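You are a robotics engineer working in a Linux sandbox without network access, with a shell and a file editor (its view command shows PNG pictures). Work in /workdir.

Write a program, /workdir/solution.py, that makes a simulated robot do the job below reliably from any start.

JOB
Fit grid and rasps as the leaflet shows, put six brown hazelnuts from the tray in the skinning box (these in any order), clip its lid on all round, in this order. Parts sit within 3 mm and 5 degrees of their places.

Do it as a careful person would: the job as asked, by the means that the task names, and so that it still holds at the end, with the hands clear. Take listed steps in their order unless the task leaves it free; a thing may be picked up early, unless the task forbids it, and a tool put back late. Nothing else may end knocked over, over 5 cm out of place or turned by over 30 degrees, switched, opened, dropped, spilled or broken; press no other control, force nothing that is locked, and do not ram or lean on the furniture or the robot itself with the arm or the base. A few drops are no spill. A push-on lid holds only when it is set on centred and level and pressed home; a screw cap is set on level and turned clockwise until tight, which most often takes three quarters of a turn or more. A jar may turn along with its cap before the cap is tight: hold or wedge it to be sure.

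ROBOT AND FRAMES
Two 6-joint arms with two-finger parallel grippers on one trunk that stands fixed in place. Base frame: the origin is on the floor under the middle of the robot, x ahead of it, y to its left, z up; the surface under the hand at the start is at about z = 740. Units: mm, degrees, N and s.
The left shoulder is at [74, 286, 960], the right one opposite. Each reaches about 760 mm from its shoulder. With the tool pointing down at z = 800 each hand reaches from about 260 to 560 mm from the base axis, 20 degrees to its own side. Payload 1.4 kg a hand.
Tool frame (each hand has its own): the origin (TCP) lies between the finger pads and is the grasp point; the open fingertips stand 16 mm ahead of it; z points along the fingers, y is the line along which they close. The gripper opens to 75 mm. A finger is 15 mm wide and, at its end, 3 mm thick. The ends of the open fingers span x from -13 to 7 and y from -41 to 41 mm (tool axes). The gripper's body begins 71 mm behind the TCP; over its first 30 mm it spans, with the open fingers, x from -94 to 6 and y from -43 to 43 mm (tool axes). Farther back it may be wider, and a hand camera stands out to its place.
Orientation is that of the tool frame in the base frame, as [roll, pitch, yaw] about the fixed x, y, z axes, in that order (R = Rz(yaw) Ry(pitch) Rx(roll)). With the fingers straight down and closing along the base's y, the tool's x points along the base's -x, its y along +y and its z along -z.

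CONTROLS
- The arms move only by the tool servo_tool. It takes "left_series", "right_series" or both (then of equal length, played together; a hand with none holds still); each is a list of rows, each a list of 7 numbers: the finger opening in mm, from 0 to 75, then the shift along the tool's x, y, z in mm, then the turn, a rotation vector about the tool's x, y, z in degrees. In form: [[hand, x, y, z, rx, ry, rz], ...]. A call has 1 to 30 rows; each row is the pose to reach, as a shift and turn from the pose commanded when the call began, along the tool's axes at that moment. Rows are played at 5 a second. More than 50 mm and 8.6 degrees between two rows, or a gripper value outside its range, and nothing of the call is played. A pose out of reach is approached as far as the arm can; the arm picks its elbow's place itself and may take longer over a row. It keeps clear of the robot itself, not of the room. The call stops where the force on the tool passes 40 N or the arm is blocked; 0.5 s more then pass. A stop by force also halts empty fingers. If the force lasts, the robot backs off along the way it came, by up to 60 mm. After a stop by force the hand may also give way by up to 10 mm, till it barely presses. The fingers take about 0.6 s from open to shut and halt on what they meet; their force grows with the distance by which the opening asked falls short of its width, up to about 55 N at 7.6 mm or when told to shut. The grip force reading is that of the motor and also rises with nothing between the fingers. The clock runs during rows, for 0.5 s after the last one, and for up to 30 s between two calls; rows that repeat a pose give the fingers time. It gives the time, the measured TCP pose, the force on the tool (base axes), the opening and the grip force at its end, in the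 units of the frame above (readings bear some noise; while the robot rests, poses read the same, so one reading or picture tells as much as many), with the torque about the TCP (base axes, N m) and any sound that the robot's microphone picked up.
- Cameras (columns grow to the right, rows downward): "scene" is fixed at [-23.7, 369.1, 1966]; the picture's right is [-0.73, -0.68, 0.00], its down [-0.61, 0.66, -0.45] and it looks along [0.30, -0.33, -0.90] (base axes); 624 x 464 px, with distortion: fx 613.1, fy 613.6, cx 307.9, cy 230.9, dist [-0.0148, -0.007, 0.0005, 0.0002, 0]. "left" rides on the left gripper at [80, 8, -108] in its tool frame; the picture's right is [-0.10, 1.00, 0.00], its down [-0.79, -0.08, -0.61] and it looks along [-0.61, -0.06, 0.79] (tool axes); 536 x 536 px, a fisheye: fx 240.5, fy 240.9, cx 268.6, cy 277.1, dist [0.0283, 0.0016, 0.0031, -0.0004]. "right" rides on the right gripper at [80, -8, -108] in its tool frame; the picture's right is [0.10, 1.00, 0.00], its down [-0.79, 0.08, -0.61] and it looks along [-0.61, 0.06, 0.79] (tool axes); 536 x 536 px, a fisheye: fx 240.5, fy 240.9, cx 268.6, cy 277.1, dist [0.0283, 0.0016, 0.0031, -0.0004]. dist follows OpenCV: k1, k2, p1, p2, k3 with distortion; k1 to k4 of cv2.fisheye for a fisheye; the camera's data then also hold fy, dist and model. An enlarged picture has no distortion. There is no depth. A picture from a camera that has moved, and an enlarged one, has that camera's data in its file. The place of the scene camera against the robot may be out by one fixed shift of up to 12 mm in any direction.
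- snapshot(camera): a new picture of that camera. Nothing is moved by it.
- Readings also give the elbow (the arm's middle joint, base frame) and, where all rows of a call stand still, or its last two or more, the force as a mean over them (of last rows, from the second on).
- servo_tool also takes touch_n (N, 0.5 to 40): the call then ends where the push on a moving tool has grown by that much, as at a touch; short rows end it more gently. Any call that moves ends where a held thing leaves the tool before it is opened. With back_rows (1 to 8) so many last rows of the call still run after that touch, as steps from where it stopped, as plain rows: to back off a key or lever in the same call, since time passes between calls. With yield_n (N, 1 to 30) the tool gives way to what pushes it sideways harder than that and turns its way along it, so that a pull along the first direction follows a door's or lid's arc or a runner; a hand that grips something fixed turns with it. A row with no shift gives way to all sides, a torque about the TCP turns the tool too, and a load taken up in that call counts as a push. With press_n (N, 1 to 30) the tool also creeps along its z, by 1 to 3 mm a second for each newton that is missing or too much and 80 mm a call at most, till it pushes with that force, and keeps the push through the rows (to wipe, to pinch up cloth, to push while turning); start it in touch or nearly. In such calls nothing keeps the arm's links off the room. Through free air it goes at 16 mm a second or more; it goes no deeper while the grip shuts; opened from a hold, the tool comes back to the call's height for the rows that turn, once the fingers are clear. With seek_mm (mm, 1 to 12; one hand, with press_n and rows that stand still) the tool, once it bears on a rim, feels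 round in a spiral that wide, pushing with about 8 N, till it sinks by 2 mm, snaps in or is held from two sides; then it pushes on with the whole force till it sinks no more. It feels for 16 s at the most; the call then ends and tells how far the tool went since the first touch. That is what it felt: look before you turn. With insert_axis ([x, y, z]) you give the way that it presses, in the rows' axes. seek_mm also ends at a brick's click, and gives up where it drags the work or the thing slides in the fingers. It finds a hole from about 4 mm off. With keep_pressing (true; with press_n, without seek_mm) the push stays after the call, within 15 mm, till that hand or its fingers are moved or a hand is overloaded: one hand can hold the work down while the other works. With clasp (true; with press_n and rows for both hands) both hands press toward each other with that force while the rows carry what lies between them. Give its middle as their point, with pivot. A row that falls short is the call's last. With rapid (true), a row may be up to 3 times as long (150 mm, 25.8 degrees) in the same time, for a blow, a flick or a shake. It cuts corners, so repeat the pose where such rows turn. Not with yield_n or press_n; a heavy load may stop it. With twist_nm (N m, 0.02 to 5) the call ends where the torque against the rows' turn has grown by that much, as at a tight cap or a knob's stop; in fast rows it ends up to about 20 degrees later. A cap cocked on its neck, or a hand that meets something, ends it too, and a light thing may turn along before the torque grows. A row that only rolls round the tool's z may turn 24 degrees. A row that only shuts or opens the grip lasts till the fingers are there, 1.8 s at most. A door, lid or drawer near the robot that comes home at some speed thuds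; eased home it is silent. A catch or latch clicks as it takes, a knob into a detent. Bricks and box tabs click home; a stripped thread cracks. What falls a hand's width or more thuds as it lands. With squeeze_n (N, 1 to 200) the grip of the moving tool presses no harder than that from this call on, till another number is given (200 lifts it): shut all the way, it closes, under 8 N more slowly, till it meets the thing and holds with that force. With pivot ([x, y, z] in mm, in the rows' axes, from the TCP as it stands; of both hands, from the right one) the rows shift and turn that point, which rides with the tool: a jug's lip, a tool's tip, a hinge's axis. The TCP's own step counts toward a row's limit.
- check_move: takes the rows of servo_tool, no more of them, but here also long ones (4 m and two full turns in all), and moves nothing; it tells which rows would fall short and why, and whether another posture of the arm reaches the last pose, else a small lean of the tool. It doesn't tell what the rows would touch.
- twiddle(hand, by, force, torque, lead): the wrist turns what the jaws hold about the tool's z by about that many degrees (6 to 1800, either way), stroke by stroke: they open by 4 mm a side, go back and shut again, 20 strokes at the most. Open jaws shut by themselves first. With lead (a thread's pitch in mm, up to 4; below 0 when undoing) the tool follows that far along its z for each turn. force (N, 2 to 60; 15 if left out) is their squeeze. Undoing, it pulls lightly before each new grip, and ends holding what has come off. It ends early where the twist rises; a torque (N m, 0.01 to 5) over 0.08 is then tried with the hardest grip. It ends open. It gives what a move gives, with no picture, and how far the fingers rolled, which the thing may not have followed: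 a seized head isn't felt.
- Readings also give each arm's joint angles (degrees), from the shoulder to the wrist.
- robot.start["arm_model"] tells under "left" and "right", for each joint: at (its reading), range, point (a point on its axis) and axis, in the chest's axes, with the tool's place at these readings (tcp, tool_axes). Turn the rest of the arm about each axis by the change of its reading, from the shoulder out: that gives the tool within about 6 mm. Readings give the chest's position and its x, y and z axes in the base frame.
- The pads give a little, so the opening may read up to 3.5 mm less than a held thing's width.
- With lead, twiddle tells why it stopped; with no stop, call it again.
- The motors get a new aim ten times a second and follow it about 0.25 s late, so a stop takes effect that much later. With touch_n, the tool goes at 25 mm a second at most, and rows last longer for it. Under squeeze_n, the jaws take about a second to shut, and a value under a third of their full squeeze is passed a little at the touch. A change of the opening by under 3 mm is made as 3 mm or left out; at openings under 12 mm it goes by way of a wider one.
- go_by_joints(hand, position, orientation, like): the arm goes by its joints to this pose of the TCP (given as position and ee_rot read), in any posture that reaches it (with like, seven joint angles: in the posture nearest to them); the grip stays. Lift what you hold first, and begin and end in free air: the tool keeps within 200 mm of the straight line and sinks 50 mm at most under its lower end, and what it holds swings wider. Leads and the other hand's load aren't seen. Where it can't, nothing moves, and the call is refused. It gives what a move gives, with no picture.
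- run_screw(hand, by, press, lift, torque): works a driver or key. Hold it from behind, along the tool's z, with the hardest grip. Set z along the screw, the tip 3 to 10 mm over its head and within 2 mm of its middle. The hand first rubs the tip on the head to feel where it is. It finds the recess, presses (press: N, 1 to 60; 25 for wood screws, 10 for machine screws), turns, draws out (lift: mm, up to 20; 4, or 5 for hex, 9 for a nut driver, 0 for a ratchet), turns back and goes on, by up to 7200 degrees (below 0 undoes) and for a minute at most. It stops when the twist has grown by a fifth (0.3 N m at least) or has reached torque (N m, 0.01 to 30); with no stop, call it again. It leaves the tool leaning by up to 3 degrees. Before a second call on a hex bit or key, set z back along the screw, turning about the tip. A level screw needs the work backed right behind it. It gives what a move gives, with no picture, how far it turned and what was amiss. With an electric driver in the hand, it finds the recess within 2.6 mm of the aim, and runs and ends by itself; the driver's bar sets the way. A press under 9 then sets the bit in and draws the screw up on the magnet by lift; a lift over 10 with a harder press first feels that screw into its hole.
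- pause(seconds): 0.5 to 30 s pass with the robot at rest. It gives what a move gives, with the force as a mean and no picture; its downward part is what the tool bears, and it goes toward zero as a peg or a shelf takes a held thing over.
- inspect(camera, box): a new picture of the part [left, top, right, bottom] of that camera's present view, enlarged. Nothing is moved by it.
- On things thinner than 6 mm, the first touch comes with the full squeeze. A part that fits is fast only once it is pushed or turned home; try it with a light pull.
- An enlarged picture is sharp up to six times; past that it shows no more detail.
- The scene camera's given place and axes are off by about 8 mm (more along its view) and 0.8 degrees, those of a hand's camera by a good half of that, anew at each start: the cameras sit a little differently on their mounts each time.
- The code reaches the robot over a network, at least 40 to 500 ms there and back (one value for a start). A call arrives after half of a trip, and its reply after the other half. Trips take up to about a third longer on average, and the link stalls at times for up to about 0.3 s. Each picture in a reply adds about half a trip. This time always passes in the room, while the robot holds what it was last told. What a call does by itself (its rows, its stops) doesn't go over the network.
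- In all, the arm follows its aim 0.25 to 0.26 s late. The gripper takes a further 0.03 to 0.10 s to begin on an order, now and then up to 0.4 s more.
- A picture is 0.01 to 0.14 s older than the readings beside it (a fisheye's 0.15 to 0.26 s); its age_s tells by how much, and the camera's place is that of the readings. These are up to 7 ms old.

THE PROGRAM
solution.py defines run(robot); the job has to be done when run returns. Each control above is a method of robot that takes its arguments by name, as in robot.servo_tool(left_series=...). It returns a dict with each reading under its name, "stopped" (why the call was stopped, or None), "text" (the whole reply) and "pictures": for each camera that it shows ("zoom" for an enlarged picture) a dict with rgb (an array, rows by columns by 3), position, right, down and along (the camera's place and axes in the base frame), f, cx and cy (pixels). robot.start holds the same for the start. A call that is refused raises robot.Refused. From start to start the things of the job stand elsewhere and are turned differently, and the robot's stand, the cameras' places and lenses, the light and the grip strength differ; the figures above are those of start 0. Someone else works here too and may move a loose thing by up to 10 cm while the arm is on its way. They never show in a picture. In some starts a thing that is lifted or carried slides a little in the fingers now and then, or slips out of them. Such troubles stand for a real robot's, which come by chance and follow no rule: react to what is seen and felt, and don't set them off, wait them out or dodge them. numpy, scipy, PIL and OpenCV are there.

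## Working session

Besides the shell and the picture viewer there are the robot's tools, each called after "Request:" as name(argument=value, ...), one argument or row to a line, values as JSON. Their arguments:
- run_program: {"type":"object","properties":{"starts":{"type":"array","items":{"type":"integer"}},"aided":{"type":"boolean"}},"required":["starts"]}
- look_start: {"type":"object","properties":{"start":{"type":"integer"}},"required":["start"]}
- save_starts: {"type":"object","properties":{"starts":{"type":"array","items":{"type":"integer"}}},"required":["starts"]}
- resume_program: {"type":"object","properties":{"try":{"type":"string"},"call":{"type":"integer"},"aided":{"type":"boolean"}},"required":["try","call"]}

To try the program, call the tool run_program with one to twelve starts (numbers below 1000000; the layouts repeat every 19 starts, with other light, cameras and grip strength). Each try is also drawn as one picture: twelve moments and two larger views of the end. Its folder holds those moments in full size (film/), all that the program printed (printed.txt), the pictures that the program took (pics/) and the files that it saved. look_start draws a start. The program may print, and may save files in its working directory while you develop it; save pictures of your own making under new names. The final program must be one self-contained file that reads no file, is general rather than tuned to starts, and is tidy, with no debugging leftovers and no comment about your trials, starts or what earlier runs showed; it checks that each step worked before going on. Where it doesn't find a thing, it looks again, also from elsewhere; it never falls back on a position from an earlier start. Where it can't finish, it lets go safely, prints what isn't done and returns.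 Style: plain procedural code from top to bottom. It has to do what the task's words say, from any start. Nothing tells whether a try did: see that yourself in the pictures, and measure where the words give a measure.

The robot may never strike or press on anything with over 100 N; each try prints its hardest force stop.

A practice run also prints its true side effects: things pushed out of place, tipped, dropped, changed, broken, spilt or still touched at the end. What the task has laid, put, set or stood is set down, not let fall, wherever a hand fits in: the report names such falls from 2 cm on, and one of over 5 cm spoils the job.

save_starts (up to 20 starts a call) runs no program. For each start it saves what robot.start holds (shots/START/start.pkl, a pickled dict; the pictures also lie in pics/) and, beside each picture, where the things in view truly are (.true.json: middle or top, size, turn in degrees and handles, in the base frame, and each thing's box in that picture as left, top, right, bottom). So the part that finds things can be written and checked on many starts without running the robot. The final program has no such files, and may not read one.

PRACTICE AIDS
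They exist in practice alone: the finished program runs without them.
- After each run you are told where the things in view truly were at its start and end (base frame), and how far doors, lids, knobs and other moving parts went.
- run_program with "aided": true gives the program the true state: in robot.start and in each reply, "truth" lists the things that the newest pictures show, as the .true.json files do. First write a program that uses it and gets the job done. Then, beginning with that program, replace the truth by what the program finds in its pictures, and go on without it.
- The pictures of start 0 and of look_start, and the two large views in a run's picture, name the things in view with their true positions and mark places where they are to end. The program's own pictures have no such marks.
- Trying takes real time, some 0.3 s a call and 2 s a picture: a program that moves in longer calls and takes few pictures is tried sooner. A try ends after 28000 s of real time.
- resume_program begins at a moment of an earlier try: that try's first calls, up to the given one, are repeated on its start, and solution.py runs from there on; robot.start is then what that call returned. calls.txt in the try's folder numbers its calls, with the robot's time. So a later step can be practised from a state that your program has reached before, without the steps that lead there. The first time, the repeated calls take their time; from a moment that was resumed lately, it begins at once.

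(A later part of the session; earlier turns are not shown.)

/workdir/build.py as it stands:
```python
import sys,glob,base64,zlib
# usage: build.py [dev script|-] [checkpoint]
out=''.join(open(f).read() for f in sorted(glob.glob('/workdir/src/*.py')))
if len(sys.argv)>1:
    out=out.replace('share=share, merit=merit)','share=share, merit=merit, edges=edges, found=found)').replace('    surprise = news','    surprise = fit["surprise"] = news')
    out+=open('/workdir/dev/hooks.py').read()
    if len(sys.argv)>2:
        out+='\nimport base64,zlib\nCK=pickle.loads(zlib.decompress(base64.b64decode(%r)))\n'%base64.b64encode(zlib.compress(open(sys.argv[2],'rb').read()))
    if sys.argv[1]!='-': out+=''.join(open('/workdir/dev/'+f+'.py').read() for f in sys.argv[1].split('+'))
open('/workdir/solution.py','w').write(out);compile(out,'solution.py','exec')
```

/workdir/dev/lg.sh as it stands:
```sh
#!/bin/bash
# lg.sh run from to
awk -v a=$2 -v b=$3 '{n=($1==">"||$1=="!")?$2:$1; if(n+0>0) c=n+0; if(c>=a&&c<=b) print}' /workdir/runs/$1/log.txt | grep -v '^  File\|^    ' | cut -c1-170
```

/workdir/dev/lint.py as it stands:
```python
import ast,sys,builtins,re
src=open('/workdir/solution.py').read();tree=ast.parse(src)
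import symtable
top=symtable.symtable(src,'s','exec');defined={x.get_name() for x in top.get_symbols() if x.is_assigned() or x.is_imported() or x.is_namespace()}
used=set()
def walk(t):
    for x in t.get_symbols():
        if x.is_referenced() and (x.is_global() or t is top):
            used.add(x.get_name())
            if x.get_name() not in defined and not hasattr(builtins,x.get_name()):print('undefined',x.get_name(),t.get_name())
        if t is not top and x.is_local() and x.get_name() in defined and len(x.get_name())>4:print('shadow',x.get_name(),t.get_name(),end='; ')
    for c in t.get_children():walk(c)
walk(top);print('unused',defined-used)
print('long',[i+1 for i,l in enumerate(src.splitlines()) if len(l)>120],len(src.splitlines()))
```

```bash
cd /workdir; python3 build.py; python3 dev/lint.py; wc solution.py; ls runs | tail -20
```

```text
unused {'run'}
long [] 2101
 2101 12227 96905 solution.py
033_start4
034_start1
034_start14
034_start15
034_start17
034_start5
034_start7
034_start9
035_start1
036_start1
037_start9
038_start10
038_start11
038_start18
038_start20
038_start5
038_start6
038_start8
039_start20
040_start5
```

```bash
cd /workdir; cat src/i_steps.py
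```

```text
# ------------------------------------------------------------------ ways to hold the parts

EITHER_WAY = spin(Z, np.array([0, 180]))
SEATS = dict(grid=EITHER_WAY @ shift(z=4), rasp=EITHER_WAY @ shift(-70, 0, 4), lid=EITHER_WAY @ shift(z=65))
STOOD_UP = spin(Y, -71) @ shift(27, 0, -42)  # where fingers that span a rasp lying on its fin bring it as they shut
NUDGES = ((0, 0), (0, 0), (1, 1), (-1, -1), (1, -1), (-1, 1), (2, 0), (-2, 0), (0, 2), (0, -2))
NUTS = 6
BOX_SAG = 8.0  # how far an arm gives way, at least, under the weight of the box


def pinch(yaw, tilt, depth):
    """Tool poses that pinch the origin from above with the fingertips that far beyond it."""
    return spin(Z, yaw) @ spin(Y, -tilt) @ DOWN @ shift(-1, 0, depth - 16)


def grips(poses, cost, width, opening, slack, scoop=False):
    """A family of grips: the width held, the opening to come with, how much wider to open when letting go,
    and whether the fingertips sweep along the table and stand the thing up."""
    return dict(poses=poses, cost=cost, width=width, opening=opening, slack=slack, scoop=scoop,
                rise=STOOD_UP if scoop else np.eye(4))


def grid_grips():
    """By the post or, where the grid leans on something after a fall, by an edge."""
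    yaw, tilt = combinations(range(0, 360, 15), (0, 10, 20, 30, 40, 48))
    post = grips(shift(z=39) @ pinch(yaw, tilt, 10), (tilt / 40) ** 2, 13, 34, 12)
    side, along, yaw, tilt = combinations((-90, 90), (-44, -22, 0, 22, 44), (-90, 90), range(-45, 46, 15))
    edges = spin(Z, side) @ shift(45, along, 5.5) @ spin(Y, 90) @ pinch(yaw, tilt, 8)
    return [post, grips(edges, 10 + (tilt / 35) ** 2 + abs(along) / 30, 11, 34, 14)]


def handle_grips():
    yaw, tilt = combinations((0, 180), range(-30, 46, 5))
    return [grips(shift(z=25) @ pinch(yaw, tilt, 8), (tilt / 20) ** 2, 14, 38, 20),
            grips(shift(z=24) @ pinch(yaw + 90, tilt, 7), 2 + (tilt / 30) ** 2, 60, 75, 14)]


def wall_grips():
    end, along, yaw, tilt = combinations((0, 180), (-33, 33), (-90, 90), range(0, 51, 10))
    return [grips(spin(Z, end) @ shift(84, along, 65) @ pinch(yaw, tilt, 5), (tilt / 40) ** 2, 2, 18, 16)]


def rasp_grips():
    along, yaw, tilt = combinations((-32, -25, -16, 16, 25, 32), (-90, 90), range(-30, 46, 10))
    plate = grips(shift(0, along, 50) @ pinch(yaw, tilt, 6), (tilt / 35) ** 2 + abs(along) / 30, 4, 26, 5)
    out, yaw, tilt = combinations((0, 1), (0, 180), range(-130, 131, 5))
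    fin = grips(shift(14 + 5 * out, 0, 45 + 7 * out) @ pinch(yaw, tilt, 6 + 4 * out), 0.5 + abs(tilt) / 50 + 3 * out,
                4, 26, 14)
    along, yaw, tilt = combinations((-36, -28, -20, -14, 14, 20, 28, 36), (-90, 90), range(-40, 41, 5))
    edges = grips(shift(0, along, 51) @ pinch(yaw, tilt, 0), 6 + (tilt / 35) ** 2, 4, 67, 5, scoop=True)
    for family in plate, fin:
        free = distance_to(apply(family["poses"], hand_points(12)), thing_blocks("rasp", np.eye(4)))
        family.update(poses=family["poses"][free > 2], cost=family["cost"][free > 2])
    return [plate, fin, edges]


def nut_grips():
    """Shallow pinches, so that the fingertips stay off the tray and don't set the other nuts rolling."""
    yaw, tilt = combinations(range(0, 360, 15), (0, 10, 20, 30, 40))
    poses = shift(z=tilt / 25) @ pinch(yaw, tilt, -0.5)
    return [grips(poses, (tilt / 40) ** 2, 16, 28, 5), grips(poses, 4 + (tilt / 40) ** 2, 16, 23, 5)]


GRIPS = dict(grid=grid_grips(), lid=handle_grips(), box=wall_grips(), rasp=rasp_grips(), nut=nut_grips())


def reach_cost(hand, poses):
    """Cost of tool poses for nearness to joint limits, with the way in along the fingers and the way up."""
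    room = np.min([joint_room(joints_for(hand, T)) for T in (poses, poses @ shift(z=-50), shift(z=90) @ poses)], 0)
    return np.where(room > 1, 20 / (abs(room) + 4), np.inf)


def grip_cost(hand, family, T, blocks, cost=0.0, opening=None):
    """Cost of each grip on a thing at pose T."""
    poses = T @ family["poses"]
    return awkwardness(hand, poses, opening or family["opening"], blocks, cost + reach_cost(hand, poses) / 4)


def pick_cost(hand, family, name, cost):
    return grip_cost(hand, family, pose_of(name) @ family["rise"], obstacles(name), cost)


def free_seats(name):
    rivals = [other for other in held_by("box") if other != name and kind_of(other) == kind_of(name)]
    return np.array([seat for seat in SEATS[kind_of(name)] if not any(is_seated(other, seat) for other in rivals)])


def seat_costs(hand, name, family):
    return np.array([grip_cost(hand, family, pose_of("box") @ seat, obstacles(name), 0.0, family["width"])
                     for seat in free_seats(name)])


def suits_box(name, family):
    """Cost of each grip, infinite where the hand has no room in the box while it seats the part."""
    hands = apply(pose_of("box") @ free_seats(name)[0] @ family["poses"], hand_points(family["width"]))
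    free = distance_to(hands, blocks_of(set(in_box()) - {name}))
    return np.where(free > 1.5, family["cost"] + 4 / np.maximum(free, 1.5), np.inf)


def detour_cost(family):
    """Cost of each grip on a rasp that has to be gripped anew. It should leave the other hand room at the upper
    edge or, after setbacks, come from above so that the rasp can be stood on the table."""
    if state["setbacks"] == 3:
        return 30 + 10 * family["poses"][:, 2, 2]
    hands = apply(family["poses"], hand_points(family["width"]))
    takers = [hand_blocks(shift(0, 28 * side, 50) @ pinch(90 * side, 0, 6), 26) for side in (1, -1)]
    return 30 - np.minimum(np.max([distance_to(hands, blocks) for blocks in takers], 0), 20) / 2


def best_grip(name, later):
    """The hand, family and grip that suit a thing best where it lies, counting the cost of what comes later."""
    choices = []
    for hand, family in itertools.product(SIDE, GRIPS[kind_of(name)]):
        cost = pick_cost(hand, family, name, family["cost"] + later(hand, family))
        choices.append((cost.min(), hand, family, family["rise"] @ family["poses"][cost.argmin()]))
    cost, *choice = min(choices, key=lambda choice: choice[0])
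    return choice if np.isfinite(cost) else None


# ------------------------------------------------------------------ taking, carrying and setting down

def close_on(name, hand, family, grip):
    """Closes in on a thing, looking twice on the way, and shuts the fingers on it."""
    arms[hand]["opening"] = family["opening"]
    travel(hand, pose_of(name) @ grip @ shift(z=-50))
    look_at(hand, name)
    slide(hand, pose_of(name) @ grip @ shift(z=-24))
    look_at(hand, name)
    settle(hand, pose_of(name) @ grip)
    if family["scoop"]:
        slide(hand, shift(z=-10) @ pose_of(name) @ grip)
    set_fingers(hand, 0, squeeze_n=15 if name == "nut" else 200)
    arms[hand].update(width=arms[hand]["gap"], slack=family["slack"])
    if family["scoop"] and arms[hand]["gap"] > 48:  # the rasp hasn't stood up and is held by both edges
        return
    require(abs(arms[hand]["gap"] + 0.7 - family["width"]) < 2.6 + family["width"] / 20, f"the {name} was missed")
    if family["scoop"]:
        believe(name, tool_pose(hand) @ inv(grip) @ STOOD_UP, FREE)


def take(name, later):
    """Grips a thing with the hand that suits best, and gives that hand."""
    choice = best_grip(name, later)
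    require(choice, f"no hand can get at the {name}")
    park(OTHER[choice[0]])
    close_on(name, *choice)
    return choice[0]


def lift(name, hand):
    things[name]["rest"] = pose_of(name)
    height = 80 if name in in_box() else 45 if name in RASPS else 20
    believe(name, pose_of(name), np.full(6, 0.3), hand)
    loosen(name, (1, 1, 1, 2, 2, 2), tool_pose(hand))
    slide(hand, shift(z=height) @ tool_pose(hand))
    watch(hand, name)


def slippage(picture, name):
    """Measures a held thing, trying how far it may have slid between the pads. Gives how far it has."""
    before, errors, cover, results = pose_of(name), state["errors"], state["cover"], []
    for spread, weight in ((0.3, 1.0), (2, 0.95), (5, 0.9), (12, 0.85)):
        state.update(errors=errors.copy(), cover=cover.copy())
        loosen(name, spread * np.array([1, 0.3, 1, 0.5, 2, 0.5]), tool_pose(picture["hand"]) @ shift(z=8))
        merit = measure(picture, name, 0.5 if name == "grid" else 0.62)
        results.append((weight * merit, dict(errors=state["errors"], cover=state["cover"])))
    merit, estimate = max(results, key=lambda result: result[0])
    state.update(estimate)
    require(merit or is_hidden(picture, name), f"the {name} isn't seen in the fingers")
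    return norm(step_of(inv(before) @ pose_of(name)))


def watch(hand, name):
    """Measures how a thing sits in the fingers, and again if it has slid."""
    require(arms[hand]["gap"] > arms[hand]["width"] / 2, f"the {name} has slipped out")
    for _ in range(3):
        if slippage(picture_of(hand, name), name) < 2:
            return
        believe(name, pose_of(name), FREE, hand)


def carrying(hand, name, T):
    """The tool pose that brings a held thing to pose T."""
    return T @ inv(pose_of(name)) @ tool_pose(hand)


def present_grip(hand, name):
    return grips(carrying(hand, name, np.eye(4))[None], 0.0, arms[hand]["gap"], arms[hand]["gap"], 0)


def let_go(hand, onto=None, way=None):
    slide(hand, tool_pose(hand))
    set_fingers(hand, min(75.0, arms[hand]["gap"] + arms[hand]["slack"]))
    for name in held_by(hand):
        believe(name, pose_of(name), np.ones(6), onto)
    slide(hand, tool_pose(hand) @ shift(z=-50) if way is None else way @ tool_pose(hand))


def hand_over(hand, name):
    """Passes a held part to the other hand, in a grip that suits its seat. Tells whether there was a way to."""
    taker, choices = OTHER[hand], []
    places = shift(*np.random.default_rng(0).uniform((300, -120, TABLE + 140), (460, 120, TABLE + 280), (6000, 3)).T)
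    places[:, :3, :3] = Rotation.random(len(places), 0).as_matrix()
    offers = awkwardness(hand, carrying(hand, name, places), 75, obstacles(name), most=600)
    places, offers = places[np.isfinite(offers)], offers[np.isfinite(offers)]
    for family in [family for family in GRIPS[kind_of(name)] if not family["scoop"]]:
        poses = pose_of(name) @ family["poses"]
        apart = distance_to(apply(poses, hand_points(family["opening"])), arm_blocks(hand)[2:])
        later = family["cost"] + seat_costs(taker, name, family).min(0)
        later += np.where(apart > 6, 80 / np.maximum(apart, 6), np.inf) + 3 * poses[:, :3, 2] @ tool_pose(hand)[:3, 2]
        for grip, cost in zip(family["poses"][np.isfinite(later)], later[np.isfinite(later)]):
            costs = cost + offers + reach_cost(taker, places @ grip) + reach_cost(hand, carrying(hand, name, places))
            choices += [(costs[k], places[k], family, grip) for k in np.argsort(costs)[:5] if np.isfinite(costs[k])]
    for _, place, family, grip in sorted(choices, key=lambda choice: choice[0]):
        blocks = obstacles(name) + arm_blocks(hand, joints_for(hand, carrying(hand, name, place)))[:2]
        if clearance(taker, joints_for(taker, place @ grip @ shift(z=np.array([0, -50]))), 75, blocks).min() > 35:
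            park(taker)
            travel(hand, carrying(hand, name, place))
            watch(hand, name)
            close_on(name, taker, family, grip)
            let_go(hand, taker)
            park(hand)
            watch(taker, name)
            return True
    return False


def on_table(points):
    return (points[..., :2] @ state["table"][:, :2].T + state["table"][:, 2]).max((-1, -2)) < 0


def free_places(name, attitude):
    """Poses on free parts of the table in which a thing rests in the given attitude."""
    x, y, yaw = combinations(range(240, 700, 30), range(-450, 451, 30), range(0, 360, 20))
    corners = np.vstack([block(*sides) for sides in BULK[kind_of(name)]])
    resting = apply(attitude, corners)
    places = shift(x, y, TABLE) @ spin(Z, yaw) @ shift(*-resting.mean(0)[:2], -resting[:, 2].min()) @ attitude
    places = places[on_table(apply(places, 0.8 * corners))]
    points, blocks = thing_points(name)[::3], beside(name)
    return places[in_batches(lambda part: distance_to(apply(part, points), blocks), places, 1000) > 8]


def place_for(hand, name):
    """Where to set a held part on the table, if possible so that a hand can take it from there to its seat."""
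    held, blocks = present_grip(hand, name), obstacles(name)
    attitudes = [rest for rest in [things[name]["rest"]] if tilt_of(rest) > 45] + [spin(Y, -1.5 * (name in RASPS))]
    for attitude in attitudes[::-1 if state["setbacks"] == 3 else 1]:
        places = free_places(name, attitude)
        poses = shift(z=10) @ places @ held["poses"]
        costs = awkwardness(hand, poses, held["width"] + 12, blocks, reach_cost(hand, poses) / 4, 2500)
        if np.isfinite(costs).any():
            break
    places, costs = places[np.isfinite(costs)], costs[np.isfinite(costs)]
    require(len(places), f"there is no place to put the {name} down")
    again = np.full(len(places), 50.0)
    for taker, family in itertools.product(SIDE, GRIPS[kind_of(name)]):
        later = suits_box(name, family) + np.minimum(seat_costs(taker, name, family).min(0), 20)
        later = np.minimum(later, detour_cost(family))
        poses = (places[:, None] @ family["poses"][later < 25]).reshape(-1, 4, 4)
        if len(poses):
            cost = (costs[:, None] + later[later < 25]).ravel() + reach_cost(taker, poses)
            cost = awkwardness(taker, poses, family["opening"], blocks, cost, 1500)
            again = np.minimum(again, cost.reshape(len(places), -1).min(1))
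    return places[np.argmin(again + costs)]


def put_down(hand, name):
    place = things[name]["rest"] if name == "nut" else place_for(hand, name)
    park(OTHER[hand])
    travel(hand, carrying(hand, name, shift(z=30) @ place))
    for height in range(15, -12, -6):
        if slide(hand, carrying(hand, name, shift(z=height) @ place), 3)[2] > 3:
            break
    arms[hand]["slack"] = 20
    let_go(hand)


# ------------------------------------------------------------------ sliding the box within reach

def box_places():
    """Poses to which the box can slide in a straight move, without touching a thing or leaving the table."""
    start = pose_of("box")
    x, y, yaw = combinations(range(-200, 201, 20), range(-120, 121, 20), range(-180, 181, 15))
    foot = block_skin((-88, 88), (-58, 58), (8, 9), 20)
    places = shift(x, y) @ start @ spin(Z, yaw)
    keep = on_table(apply(places, block((-80, 80), (-50, 50), (0,)))) | ((x == 0) & (y == 0))
    blocks = beside(*in_box())
    least = distance_to(apply(start, foot), blocks)
    for part in np.linspace(1, 0.125, 8):
        way = shift(part * x[keep], part * y[keep]) @ start @ spin(Z, part * yaw[keep])
        keep[keep] = distance_to(apply(way, foot), blocks) > min(14, least - 1)
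    return places[keep], np.c_[x, y, yaw][keep]


def slide_box(rate):
    """Slides the box, held by its topmost part, to the place that rates best."""
< truncated lines 299-307 >
... np.argsort(rate(places) + norm(moves / (150, 150, 90), axis=1) + 4 * moves.any(1))[:200]:
        if not moves[k].any():
            return
        if best_grip(handle, later):
            hand = take(handle, later)
            state.setdefault("home", pose_of("box"))
            x, y, yaw = np.linspace(0, moves[k], 2 + int(norm(moves[k] / (8, 8, 4))))[1:].T
            miss = follow(hand, shift(x, y, -1) @ carrying(hand, "box", pose_of("box") @ spin(Z, yaw)))
            believe("box", upright(shift(*miss) @ places[k]), (5, 5, 0.1, 0.1, 0.1, 3))
            let_go(hand)
            look_at(hand, handle)
            return


def bring_box_for(name):
    """Slides the box to where a hand can bring a part straight to its seat, or else to where both hands get there."""
    def seating(places, hand, family, cost):
        best = np.full(len(places), 30.0)
        for k, seat in itertools.product(np.argsort(cost), free_seats(name)):
            hope = cost[k] < best
            if hope.any():
                poses = places[hope] @ seat @ family["poses"][k]
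                best[hope] = np.minimum(best[hope], cost[k] + reach_cost(hand, poses))
        return best

    def rate(places):
        best = np.min([seating(places, hand, family, pick_cost(hand, family, name, suits_box(name, family)))
                       for hand in SIDE for family in families], 0)
        passed = sum(seating(places, hand, families[0], suits_box(name, families[0])) for hand in SIDE)
        best = np.where(best < 30, best, 14 + passed / 2)
        far = sum(np.maximum(norm((places - FOOT[hand])[:, :2, 3], axis=1) - 470, 0) ** 2 for hand in SIDE)
        best += 30 * (distance_to(apply(places, block_skin((-85, 85), (-55, 55), (30, 70), 25)), way_in) < 10)
        return best + (name != "grid") * (far / 50 ** 2 + (wrap(yaw_of(places) - 90, 180) / 50) ** 2)

    families = GRIPS[kind_of(name)]
    choice = best_grip(name, lambda hand, family: 0.0)
    way_in = hand_blocks(pose_of(name) @ choice[2], 30) if choice else [(pose_of(name), [(-130, 130)] * 3)]
    slide_box(rate)


# ------------------------------------------------------------------ the grid and the rasps

def fetch(name):
    """Takes a part so that it can be seated, laying it down anew where need be. Gives the hand and the seat."""
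    def later(hand, family):
        return np.minimum(seat_costs(hand, name, family).min(0), detour_cost(family))

    for _ in range(4):
        if carrier_of(name) not in SIDE:
            bring_box_for(name)
            lift(name, take(name, later))
        hand = carrier_of(name)
        costs = seat_costs(hand, name, present_grip(hand, name))
        if np.isfinite(costs).any():
            return hand, free_seats(name)[costs.argmin()]
        if not hand_over(hand, name):
            put_down(hand, name)
    raise RuntimeError(f"no grip brings the {name} to its seat")


def lower_into_box(hand, name, seat, heights):
    """Lowers a held part onto its seat, lining it up anew at each height; where it catches, it tries beside."""
    def goal(height):
        return carrying(hand, name, pose_of("box") @ shift(*nudges[0], height) @ seat)

    nudges = list(NUDGES)
    park(OTHER[hand])
    travel(hand, goal(heights[0]))
    k = 0
    while k + 1 < len(heights):
        watch(hand, name)
        if k < 2 and name != "lid":
            look_at_box(hand)
        else:
            sees_box(picture_of(hand, "box"))
        if norm((tool_pose(hand) - goal(0))[:2, 3]) > 2:
            slide(hand, goal(heights[k]))
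        short = slide(hand, goal(heights[k + 1]), 3)[2]
        if short < max(4, heights[k] - heights[k + 1] - 12) or k + 2 == len(heights):
            k += 1
        else:
            nudges.pop(0)
            require(nudges, f"the {name} doesn't go in")
            k = max(k - 1, 0)
            if slide(hand, goal(heights[k]))[2] < -BOX_SAG:  # it is wedged, and can only go on down
                slide(hand, goal(0), 3)
                return


def work_down(hand, name, force):
    """Presses a held part down lightly while rocking it, so that it can't stay wedged above its seat."""
    pivot = shift(*tool_pose(hand)[:3, 3]) @ spin(Z, yaw_of(pose_of(name)))
    leans = 2.5 * np.array([(0, 0), (1, 0), (1, 0), (-1, 0), (-1, 0), (0, 1), (0, 1), (0, -1), (0, -1), (0, 0)])
    poses = pivot @ spin(X, leans[:, 0]) @ spin(Y, leans[:, 1]) @ inv(pivot) @ tool_pose(hand)
    play(hand, joint_path([arms[hand]["aim"]] + [pushing(hand, T, -force * UP) for T in poses]))


def is_seated(name, seats=None):
    seats = SEATS[kind_of(name)] if seats is None else seats
    steps = step_of(inv(pose_of("box") @ seats @ shift(z=25)) @ pose_of(name) @ shift(z=25))
    return np.any((norm(steps[..., :3], axis=-1) < 3.3) & (norm(steps[..., 3:], axis=-1) < 4.5))


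def is_fitted(name):
    return name in in_box() and is_seated(name)


def fit_part(name):
    hand, seat = fetch(name)
    lower_into_box(hand, name, seat, (85, 74, 63, 53, 41, 21, 0) if name == "grid" else (89, 79, 70, 60, 48, 24, 0))
    work_down(hand, name, 6)
    let_go(hand, "box")
    check_box()
    require(is_fitted(name), f"the {name} isn't seated")


# ------------------------------------------------------------------ the nuts

def nut_spot(hand, inside):
    """The best tool pose, in the box's frame, to set a nut on the grid beside those inside, and its cost."""
    x, y, yaw, tilt = combinations(range(-40, 41, 10), range(-28, 29, 7), range(0, 360, 30), (10, 20, 30, 40))
    spots = shift(x, y, 25) @ pinch(yaw, tilt, -0.5)
    poses = pose_of("box") @ spots
    blocks = obstacles("nut") + [part for place in inside for part in thing_blocks("nut", shift(*place))]
    room = distance_to(poses[:, None, :3, 3] + 12 * UP, blocks)
    cost = awkwardness(hand, poses, 22, blocks, np.where(room > 13, reach_cost(hand, poses) / 4, np.inf), 1000)
    return spots[cost.argmin()], cost.min()


def nuts_inside(*pictures):
    return find_nuts(pictures, spots_on("box", 60, 44, 22), "brown")


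def take_nut(brown, burnt):
    """Takes the first brown nut that the fingers can get round; if there is none, they may push others aside."""
    def later(hand, family):
        return nut_spot(hand, [])[1] + 2 * (hand == "left")

    for crowd, k in itertools.product((brown + burnt, []), range(len(brown))):
        believe("nut", shift(*brown[k]), FREE)
        state["nuts"] = crowd[:k] + crowd[k + 1:]
        if best_grip("nut", later):
            break
    hand = take("nut", later)
    things["nut"]["rest"] = pose_of("nut")
    believe("nut", pose_of("nut"), FREE, hand)
    slide(hand, shift(z=32) @ tool_pose(hand), 6)
    return hand


def set_nut_in(hand):
    park(OTHER[hand])
    travel(hand, shift(z=70) @ pose_of("box") @ nut_spot(hand, [])[0])
    spot, cost = nut_spot(hand, nuts_inside(look_at_box(hand)))
    require(np.isfinite(cost), "there is no room for the hand in the box")
    slide(hand, shift(z=65) @ pose_of("box") @ spot)
    require(arms[hand]["gap"] > 8, "the nut has slipped out")
    require(slide(hand, pose_of("box") @ spot, 8)[2] < 14, "the hand doesn't get down into the box")
    state["delivered"] += 1
    del things["nut"]
    let_go(hand, way=shift(z=70))


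def nuts_waiting():
    """The brown nuts in the tray, and the burnt ones. Glare may hide a nut from one side."""
    for roll in (None, -60, 60):
        picture = picture_of(view(pose_of("tray"), SIDE, roll), "tray")
        require(track(picture, "tray") or state["setbacks"] > 1, "the tray isn't where it was")
        spots = spots_on("tray", 75, 60, 9)
        brown, burnt = (find_nuts([situate(picture)], spots, colour) for colour in ("brown", "dark"))
        if brown or state["delivered"] >= NUTS:
            break
    return brown, burnt


def stray_nuts():
    """A brown nut that has rolled onto the table within reach, as a list of none or one."""
    glow = evidence(survey_pictures(), "reddish")[:, :, 2]
    glow = cv2.GaussianBlur(glow, (0, 0), 0.8) - cv2.GaussianBlur(glow, (0, 0), 4)
    places = SPACE[:, :, 2]
    glow[distance_to(places[:, :, None], blocks_of(things.keys() - {"tray", "lid"})) < 4] = 0
    for _ in range(6):
        place = places.reshape(-1, 3)[glow.argmax()]
        glow[norm(places - place, axis=2) < 25] = 0
        believe("nut", shift(*place), FREE)
        found = best_grip("nut", lambda hand, family: 0.0) and track_nut(picture_of(view(pose_of("nut")), "nut"))
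        place = things.pop("nut")["T"][:3, 3]
        if found:
            return [place]
    return []


def count_nuts():
    """The number of brown nuts that are seen in the box from four sides."""
    return len(nuts_inside(*[look_at_box(view(pose_of("box"), SIDE, roll)) for roll in (None, -60, 0, 60)]))


def fill_box():
    """Puts the next nut in, or finds that all are in. Where the tray doesn't tally with those carried, it counts."""
    if carrier_of("nut"):
        set_nut_in(carrier_of("nut"))
    brown, burnt = nuts_waiting()
    signs = (not brown, state["delivered"] >= NUTS)
    if all(signs) or any(signs) and count_nuts() >= NUTS:
        check_box()
        state["filled"] = True
    else:
        brown = brown or stray_nuts()
        require(brown, "a brown nut isn't found")
        set_nut_in(take_nut(brown, burnt))


# ------------------------------------------------------------------ the lid and its clips

def look_past_lid(hand, seat):
    """Holds the lid beside the box, so that it doesn't hide it, and measures the box."""
    above = carrying(hand, "lid", pose_of("box") @ shift(z=35) @ seat)
    aside, height = combinations((-150, -130, 130, 150), (0, 40))
    poses = shift(*np.outer(unit(above[:2, 1]), aside), height) @ above
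    free = clearance(hand, joints_for(hand, poses), arms[hand]["gap"], obstacles("lid"), ["lid"])
    cost = awkwardness(hand, poses, arms[hand]["gap"], [], np.where(free > 12, (poses[:, 0, 3] + height) / 100, np.inf))
    if np.isfinite(cost.min()):
        park(OTHER[hand])
        travel(hand, poses[cost.argmin()])
        watch(hand, "lid")
        look_at_box(hand)


def press_home(hand):
    """Presses the held lid down ever harder till it snaps on. Tells whether it did."""
    T = tool_pose(hand)
    for force in (12, 18, 24, 30):
        if "snap" in state["sounds"] or not press_down(hand, T, force):
            break
    press_down(hand, T, 0)
    return "snap" in state["sounds"]


def fit_lid():
    hand, seat = fetch("lid")
    state["sounds"] = ""
    for nudge in NUDGES:
        look_past_lid(hand, seat)
        lower_into_box(hand, "lid", shift(*nudge) @ seat, (30, 20, 11, 0))
        state["snapped"] = press_home(hand)
        if state["snapped"]:
            break
        slide(hand, shift(z=25) @ tool_pose(hand))
    require(state["snapped"], "the lid doesn't snap on")
    believe("box", upright(pose_of("lid") @ inv(seat)), FLAT)
    believe("lid", pose_of("box") @ seat, 0.3 * FREE, "box")
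    things["lid"]["clips"] = [0, 0, 0, 0]
    let_go(hand)
    look_at(hand, "lid")


def folding(angle, side, tilt):
    """Tool pose on a hinge, and opening, with one fingertip on the lid and the other on the clip at that angle."""
    rest = np.array([-38.0, 0.0, 4.0])
    span = np.stack([16 * cos(angle) + 1.2 * sin(angle), 0 * angle, 1.2 * cos(angle) - 16 * sin(angle)], -1) - rest
    opening = norm(span, axis=-1)
    return (shift(*rest) @ spin(Y, -angle_of(span[..., 0], span[..., 2])) @ shift(opening / 2)
            @ pinch(90 * side, tilt, 0) @ shift(-4 * np.sign(tilt))), opening


FOLDS = combinations((1, -1), (-15, 0, 15, 30, 40))


def fold_room(hand, hinges):
    """How far from its joints' limits an arm stays in each of the ways to fold clips on these hinges."""
    return np.min([joint_room(joints_for(hand, shift(z=up) @ hinges[..., None, :, :] @ folding(angle, *FOLDS)[0]))
                   for angle, up in ((-10, 40), (90, 40), (90, -25))], 0)


def fold_clip(k, hand, side, tilt):
    park(OTHER[hand])
    angles = np.array([-10, -10, -10, 5, 20, 35, 50, 60, 70, 80, 88, 95, 95, 95])
    forces = np.r_[4, 8, np.linspace(11, 15, len(angles) - 2)]
    poses, openings = folding(angles, side, tilt)
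    arms[hand]["opening"] = openings[0]
    travel(hand, shift(z=35) @ pose_of("lid") @ HINGES[k][0] @ poses[0])
    look_at(hand, "lid")
    poses = pose_of("lid") @ HINGES[k][0] @ poses
    slide(hand, poses[0], 8)
    path = [pushing(hand, T, -force * UP) for T, force in zip(poses, forces)]
    play(hand, path, openings, squeeze_n=200)
    arms[hand]["opening"] += 10
    slide(hand, shift(z=40) @ poses[-1])
    set_clip(k, 90)
    picture = picture_of(view(pose_of("lid") @ HINGES[k][0], [hand]), "lid")
    track(picture, "lid")
    set_clip(k, clip_angle(situate(picture), k))


def set_clip(k, angle):
    things["lid"]["clips"][k] = angle
    things["lid"]["model"] = lid_model(things["lid"]["clips"])


def sticks_out(picture, k):
    """Whether a picture shows a clip standing off from the box."""
    hinge, half = HINGES[k]
    body = faces_of(apply(inv(picture["pose"]) @ pose_of("lid"), block((-96, 96), (-66, 66), (-65, 11))))
    for angle in (0, 25, 50, 68):
        points = apply(pose_of("lid") @ hinge @ spin(Y, angle), filled((15, 23), (14 - half, half - 14), (1, 1), 4))
        pixels, shown = in_view(picture, points)
        shown &= ~blocked(np.zeros(3), apply(inv(picture["pose"]), points), [body], 9.0)
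        if shown.sum() > 5 and sample(colour_map(picture, "teal"), pixels[shown]).mean() > 0.6:
            return True
    return False


def clip_angle(picture, k):
    def merit(angle):
        set_clip(k, angle)
        T = inv(picture["pose"]) @ pose_of("lid")
        return refine(picture, model_of("lid"), T, np.eye(6), screens_for(picture, "lid"), (2, 1.2))["merit"]

    return max(range(0, 71, 7), key=merit) if sticks_out(picture, k) else 90


def clip_lid():
    def rate(places):
        lids = places @ inv(pose_of("box")) @ pose_of("lid")
        rooms = [np.max([(fold_room(hand, lids @ HINGES[k][0]) - FOLDS[1] / 3).max(1) for hand in SIDE], 0)
                 for k in flat]
        unmoved = norm(step_of(inv(pose_of("box")) @ places), axis=1) < 1
        return sum(np.where(room > 0, 100 / (abs(room) + 4), 40) for room in rooms) + 200 * unmoved

    for _ in range(12):
        flat = [k for k in range(4) if things["lid"]["clips"][k] < 85]
        if not flat:
            return
        choices = []
        for k, hand in itertools.product(flat, SIDE):
            hinge = pose_of("lid") @ HINGES[k][0]
            cost = np.where(fold_room(hand, hinge) > 1, (FOLDS[1] / 30) ** 2, np.inf)
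            cost = awkwardness(hand, hinge @ folding(90, *FOLDS)[0], 50, obstacles(*in_box()), cost)
            choices.append((cost.min(), k, hand, FOLDS[0][cost.argmin()], FOLDS[1][cost.argmin()]))
        if np.isfinite(min(choices)[0]):
            fold_clip(*min(choices)[1:])
        else:
            slide_box(rate)
    raise RuntimeError("a clip doesn't close")
```

```bash
cd /workdir; cat src/j_run.py src/g_look.py
```

```text
# ------------------------------------------------------------------ the job

def put_box_back():
    """Slides the closed box back to where it stood, as near as a hand can."""
    def rate(places):
        return norm(step_of(inv(state["home"]) @ places) / (10, 10, 10, 6, 6, 6), axis=-1) ** 2

    for _ in range(2):
        if rate(pose_of("box")) > 12:
            slide_box(rate)
    del state["home"]


def back_off(hand, keep):
    """Takes a hand up into free air after a mishap. It keeps what it still holds, or else sets it down."""
    arm, start = arms[hand], tool_pose(hand)
    for name in held_by(hand):
        if arm["gap"] < arm["width"] / 2:
            del things[name]
        elif is_inside(name) and slide(hand, shift(z=15) @ start)[2] < -BOX_SAG:
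            slide(hand, start)
            let_go(hand, "box")
    if not held_by(hand) and arm["opening"] < arm["gap"] + 1:
        slide(hand, tool_pose(hand))
        set_fingers(hand, min(75.0, arm["gap"] + 8))
    height = TABLE + 150 - tool_pose(hand)[2, 3]
    for T in (shift(z=height) @ tool_pose(hand), tool_pose(hand) @ shift(z=-50)):
        if height > 0 and joint_room(joints_for(hand, T)) > 0:
            slide(hand, T)
            break
    if held_by(hand) and not keep:
        put_down(hand, *held_by(hand))


def steps_left():
    """What is still to be done, in order: each step's wording, its function and its arguments."""
    closed = state["snapped"] and is_fitted("lid")
    steps = [(state["calibrated"], "measure the arms", calibrate),
             *[(is_fitted(name), f"fit the {name}", fit_part, name) for name in ("grid", *RASPS)],
             (state["filled"], "put the nuts in", fill_box),
             (closed, "press the lid on", fit_lid),
             (closed and min(things["lid"]["clips"]) == 90, "close the clips", clip_lid),
             ("home" not in state, "slide the box back", put_box_back)]
    return [step for done, *step in steps if not done]


def run(robot):
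    begin(robot)
    for hand in SIDE:
        find_camera(hand)
    for _ in range(20):
        try:
            for hand in SIDE:
                back_off(hand, keep=state["setbacks"] < 3)
            if "nut" in things and not carrier_of("nut"):
                del things["nut"]
            survey()
            for _ in range(30):
                if not steps_left():
                    break
                require(things.keys() >= PARTS, "a part isn't where it was put")
                _, step, *arguments = steps_left()[0]
                step(*arguments)
                state["setbacks"] = 0
        except (RuntimeError, robot.Refused) as trouble:
            state["setbacks"] += 1
            print("Setback:", trouble)
        if state["setbacks"] in (0, 7):
            break
    for hand in SIDE:
        try:
            back_off(hand, keep=False)
            park(hand)
        except (RuntimeError, robot.Refused) as trouble:
            print(f"The {hand} hand stays where it is:", trouble)
    for wording, *_ in steps_left():
        print("Not done:", wording)


# ------------------------------------------------------------------ looking

def take_picture(hand, points=None, margin=12):
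    """A picture from a hand's camera, enlarged round the given points of the room where that gains detail."""
    lens, picture = arms[hand]["lens"], None
    if points is not None:
        pixels = project(lens, apply(inv(camera_pose(hand)), points))
        centre = np.array([lens["cx"], lens["cy"]])
        low, high = np.clip([pixels.min(0) - margin, pixels.max(0) + margin], centre - 200, centre + 200)
        half = max((high - low).max() / 2, 40)
        middle = np.clip((low + high) / 2, centre - 200 + half, centre + 200 - half)
        if half < 160:
            box = [int(v) for v in (*(middle - half), *(middle + half))]
            picture = state["robot"].inspect(camera=hand, box=box)["pictures"]["zoom"]
    picture = picture or state["robot"].snapshot(camera=hand)["pictures"][hand]
    camera = camera_pose(hand)
    grippers = [faces_of(apply(inv(camera) @ tool_pose(owner), solid)) for owner in SIDE
                for solid in finger_solids(arms[owner]["gap"]) + [block((-100, 8), (-62, 62), (-200, -58))]]
    return situate(dict(picture, hand=hand, q=arms[hand]["q"], grippers=grippers,
                        float=picture["rgb"].astype(np.float32)))


def situate(picture):
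    """Notes in a picture where, by the present estimate, its camera stood and where box and lid veil it."""
    camera = camera_pose(picture["hand"], picture["q"])
    picture.update(pose=camera, veil=solids_of(things.keys() & {"box"}, camera, 5.0 * state["snapped"]))
    return picture


def solids_of(names, camera, margin=0.0):
    return [faces_of(apply(inv(camera) @ T, block(*sides))) - (0, 0, 0, margin) for T, sides in blocks_of(names)]


def silhouette(picture, names, margin=0.0):
    mask = np.zeros(picture["rgb"].shape[:2], np.uint8)
    for T, sides in blocks_of(names):
        points = block_skin(*np.sort(sides) + (-margin, margin), 25)
        pixels = project(picture, apply(inv(picture["pose"]) @ T, points))
        cv2.fillConvexPoly(mask, cv2.convexHull(np.clip(pixels, -9999, 9999).round().astype(np.int32)), 1)
    return cv2.dilate(mask, np.ones((3, 3)))


def model_of(name):
    return things[name].get("model", MODELS[kind_of(name)])


def screens_for(picture, name):
    """The solids, in the camera's frame, that may hide a thing: the two grippers and the other parts."""
    others = [other for other in things if other != name and kind_of(other) in ("grid", "rasp", "rack", "lid")]
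    box = solids_of(things.keys() & {"box"}, picture["pose"], 2.0) if name in RASPS else []
    return picture["grippers"] + solids_of(others, picture["pose"]) + box


def measure(picture, name, least=0.62):
    """Fits a thing to a picture near where it is expected, and corrects the estimate. Gives the fit's merit."""
    def predict(errors):
        return inv(camera_pose(picture["hand"], picture["q"], errors)) @ pose_of(name, errors)

    model, screens = model_of(name), screens_for(picture, name)
    cover = uncertainty(predict) + np.diag([0.7, 0.7, 0.7, 0.3, 0.3, 0.3]) ** 2
    poses = [predict(state["errors"])]
    eye = inv(poses[0])[:3, 3]
    if norm(eye) > min(picture["f"], 5 * (eye[2] - 10)):  # from afar or edge-on, the grid's bars merge
        model = model.get("rough", model)
    if np.trace(cover) > 8:
        poses.append(search(picture, model, poses[0], np.linalg.cholesky(cover), screens)[0])
    reaches = (2.5, 2, 1.2, 1.2) if "rough" in model else (4, 3, 2, 1.2, 1.2)
    fit = max((refine(picture, model, T, cover, screens, reaches) for T in poses), key=lambda fit: fit["share"])
    return fit["merit"] if fit["share"] > least and fit["merit"] > 20 * model["clear"] and absorb(predict, fit) else 0


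def picture_of(hand, name):
    return take_picture(hand, apply(pose_of(name), model_of(name)["corners"]))


def track(picture, name):
    """Measures a thing that may have been nudged along the table. Gives the fit's merit."""
    mover = "box" if things[name]["carrier"] == "box" else name
    for spread in (0.4, 4.0):
        before = state["cover"].copy()
        loosen(mover, spread * np.array([1, 1, 0, 0, 0, 0.6]), shift(*pose_of(mover)[:3, 3]))
        merit = measure(picture, name)
        if merit:
            return merit
        state["cover"] = before
    return 0


def sees_box(picture):
    """Measures the box or, where its clear walls are too faint, the grid in it. Tells whether either is there."""
    return track(picture, "box") > 0 or is_fitted("grid") and track(picture, "grid") > 80


def look_at_box(hand):
    """A picture of the box, which has to show it in its place unless surveys have just found it there."""
    picture = picture_of(hand, "box")
    require(sees_box(picture) or is_hidden(picture, "box") or state["setbacks"] > 1, "the box isn't where it was")
    return situate(picture)


def spots_on(name, a, b, height):
    return apply(pose_of(name), block(np.arange(-a, a + 1, 1.5), np.arange(-b, b + 1, 1.5), (height,)))


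def track_nut(picture):
    spots = spots_on("nut", 10, 10, 0)
    found = find_nuts([picture], spots, "brown") or find_nuts([picture], spots, "reddish")
    if found:
        believe("nut", shift(*found[0]), FREE)
    return bool(found)


def is_hidden(picture, name):
    T = inv(picture["pose"]) @ pose_of(name)
    return len(visible_edges(picture, model_of(name), T, screens_for(picture, name), True)["pixel"]) < 14


def look_at(hand, name):
    """Measures a thing in a new picture, which has to show it in its place unless it is hidden or sits in the box."""
    boxed = name in in_box() and "lid" not in in_box()
    if boxed:
        look_at_box(hand)
    if name != "box":
        picture = picture_of(hand, name)
        found = track_nut(picture) if name == "nut" else track(picture, name) or is_hidden(picture, name)
        require(found or boxed and is_seated(name), f"the {name} isn't where it was")


def find_camera(hand):
    """Measures where the camera sits on its mount, from a picture of the fingertips."""
    def predict(errors):
        return inv(camera_mount(hand, errors))

    picture = take_picture(hand, apply(tool_pose(hand), block((-30, 7), (-48, 48), (-25, 16))))
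    model = make_model("dark", finger_solids(arms[hand]["gap"]), piece=4.0)
    T = predict(state["errors"])
    screens = [faces_of(apply(T, block((-100, 8), (-70, 70), (-130, -22))))]
    cover = uncertainty(predict) + np.diag([0.5, 0.5, 0.5, 0.05, 0.05, 0.05]) ** 2
    T = search(picture, model, T, np.linalg.cholesky(cover), screens, (5, 2.5))[0]
    fit = refine(picture, model, T, cover, screens, (2, 1.2, 0.8, 0.8))
    return fit["share"] > 0.75 and absorb(predict, fit)


def view(T, hands=SIDE, roll=None):
    """Takes a camera close to a pose, straight above it or with the wrist rolled as told. Gives the hand."""
    yaw, tilt, lean, back = combinations(range(0, 360, 15), range(-20, 50, 10), (-20, 0, 20), (90, 120, 160, 220, 300))
    place = T[:2, 3]
    poses = shift(*place, TABLE + 35) @ pinch(yaw, tilt, 16) @ spin(X, lean) @ shift(-30, 0, -back)
    choices = []
    for hand in hands:
        cost = abs(back - 110) / 30 + np.where(poses[:, 2, 3] > TABLE + 110, 0, np.inf)
        if roll is None:
            cost += norm((poses @ camera_mount(hand))[:, :2, 3] - place, axis=1) / 15
        else:
            cost += ((joints_for(hand, poses)[:, 5] - roll) / 30) ** 2
        cost = awkwardness(hand, poses, arms[hand]["opening"], obstacles(), cost)
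        choices.append((cost.min(), hand, cost.argmin()))
    cost, hand, k = min(choices)
    require(np.isfinite(cost), "no camera can get near enough")
    park(OTHER[hand])
    travel(hand, poses[k])
    return hand
```

```bash
cd /workdir; ls runs/039_start20 | head -80; cat dev/l2.sh; grep -n "Setback\|stray\|track_nut" runs/039_start20/log.txt | head -40
```

```text
calls.txt
ck_385.pkl
ck_426.pkl
ck_447.pkl
ck_488.pkl
ck_509.pkl
ck_555.pkl
ck_576.pkl
ck_621.pkl
ck_644.pkl
ck_685.pkl
ck_708.pkl
ck_747.pkl
ck_770.pkl
ck_811.pkl
film
film.png
log.txt
log371.pkl
log373.pkl
log375.pkl
log378.pkl
log380.pkl
log382.pkl
log385.pkl
log388.pkl
log392.pkl
log394.pkl
log396.pkl
log400.pkl
log402.pkl
log404.pkl
log408.pkl
log410.pkl
log412.pkl
log415.pkl
log417.pkl
log419.pkl
log422.pkl
log426.pkl
log433.pkl
log435.pkl
log437.pkl
log440.pkl
log442.pkl
log444.pkl
log447.pkl
log450.pkl
log454.pkl
log456.pkl
log458.pkl
log462.pkl
log464.pkl
log466.pkl
log470.pkl
log472.pkl
log474.pkl
log477.pkl
log479.pkl
log481.pkl
log484.pkl
log488.pkl
log495.pkl
log497.pkl
log499.pkl
log502.pkl
log504.pkl
log506.pkl
log509.pkl
log512.pkl
log516.pkl
log518.pkl
log523.pkl
log526.pkl
log530.pkl
log534.pkl
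log538.pkl
log540.pkl
log542.pkl
log545.pkl
#!/bin/bash
/workdir/dev/lg.sh $1 $2 $3 | cut -c4-${4:-90} | sed 's/miss //; s/gap //; s/ -\?0.0 -\?0.0 -\?0.0 -\?0.0 -\?0.0 -\?0.0//; s/  */ /g; s/ rasp//; s/ s-1//' | tr '\n' '|'; echo
103:   >> 404 stray_nuts
105:Setback: the nut isn't where it was
207:   >> 466 stray_nuts
209:Setback: the nut isn't where it was
331:   >> 534 stray_nuts
333:Setback: the nut isn't where it was
465:   >> 599 stray_nuts
467:Setback: the nut isn't where it was
600:   >> 665 stray_nuts
602:Setback: the nut isn't where it was
735:   >> 726 stray_nuts
737:Setback: the nut isn't where it was
860:   >> 791 stray_nuts
862:Setback: the nut isn't where it was
```

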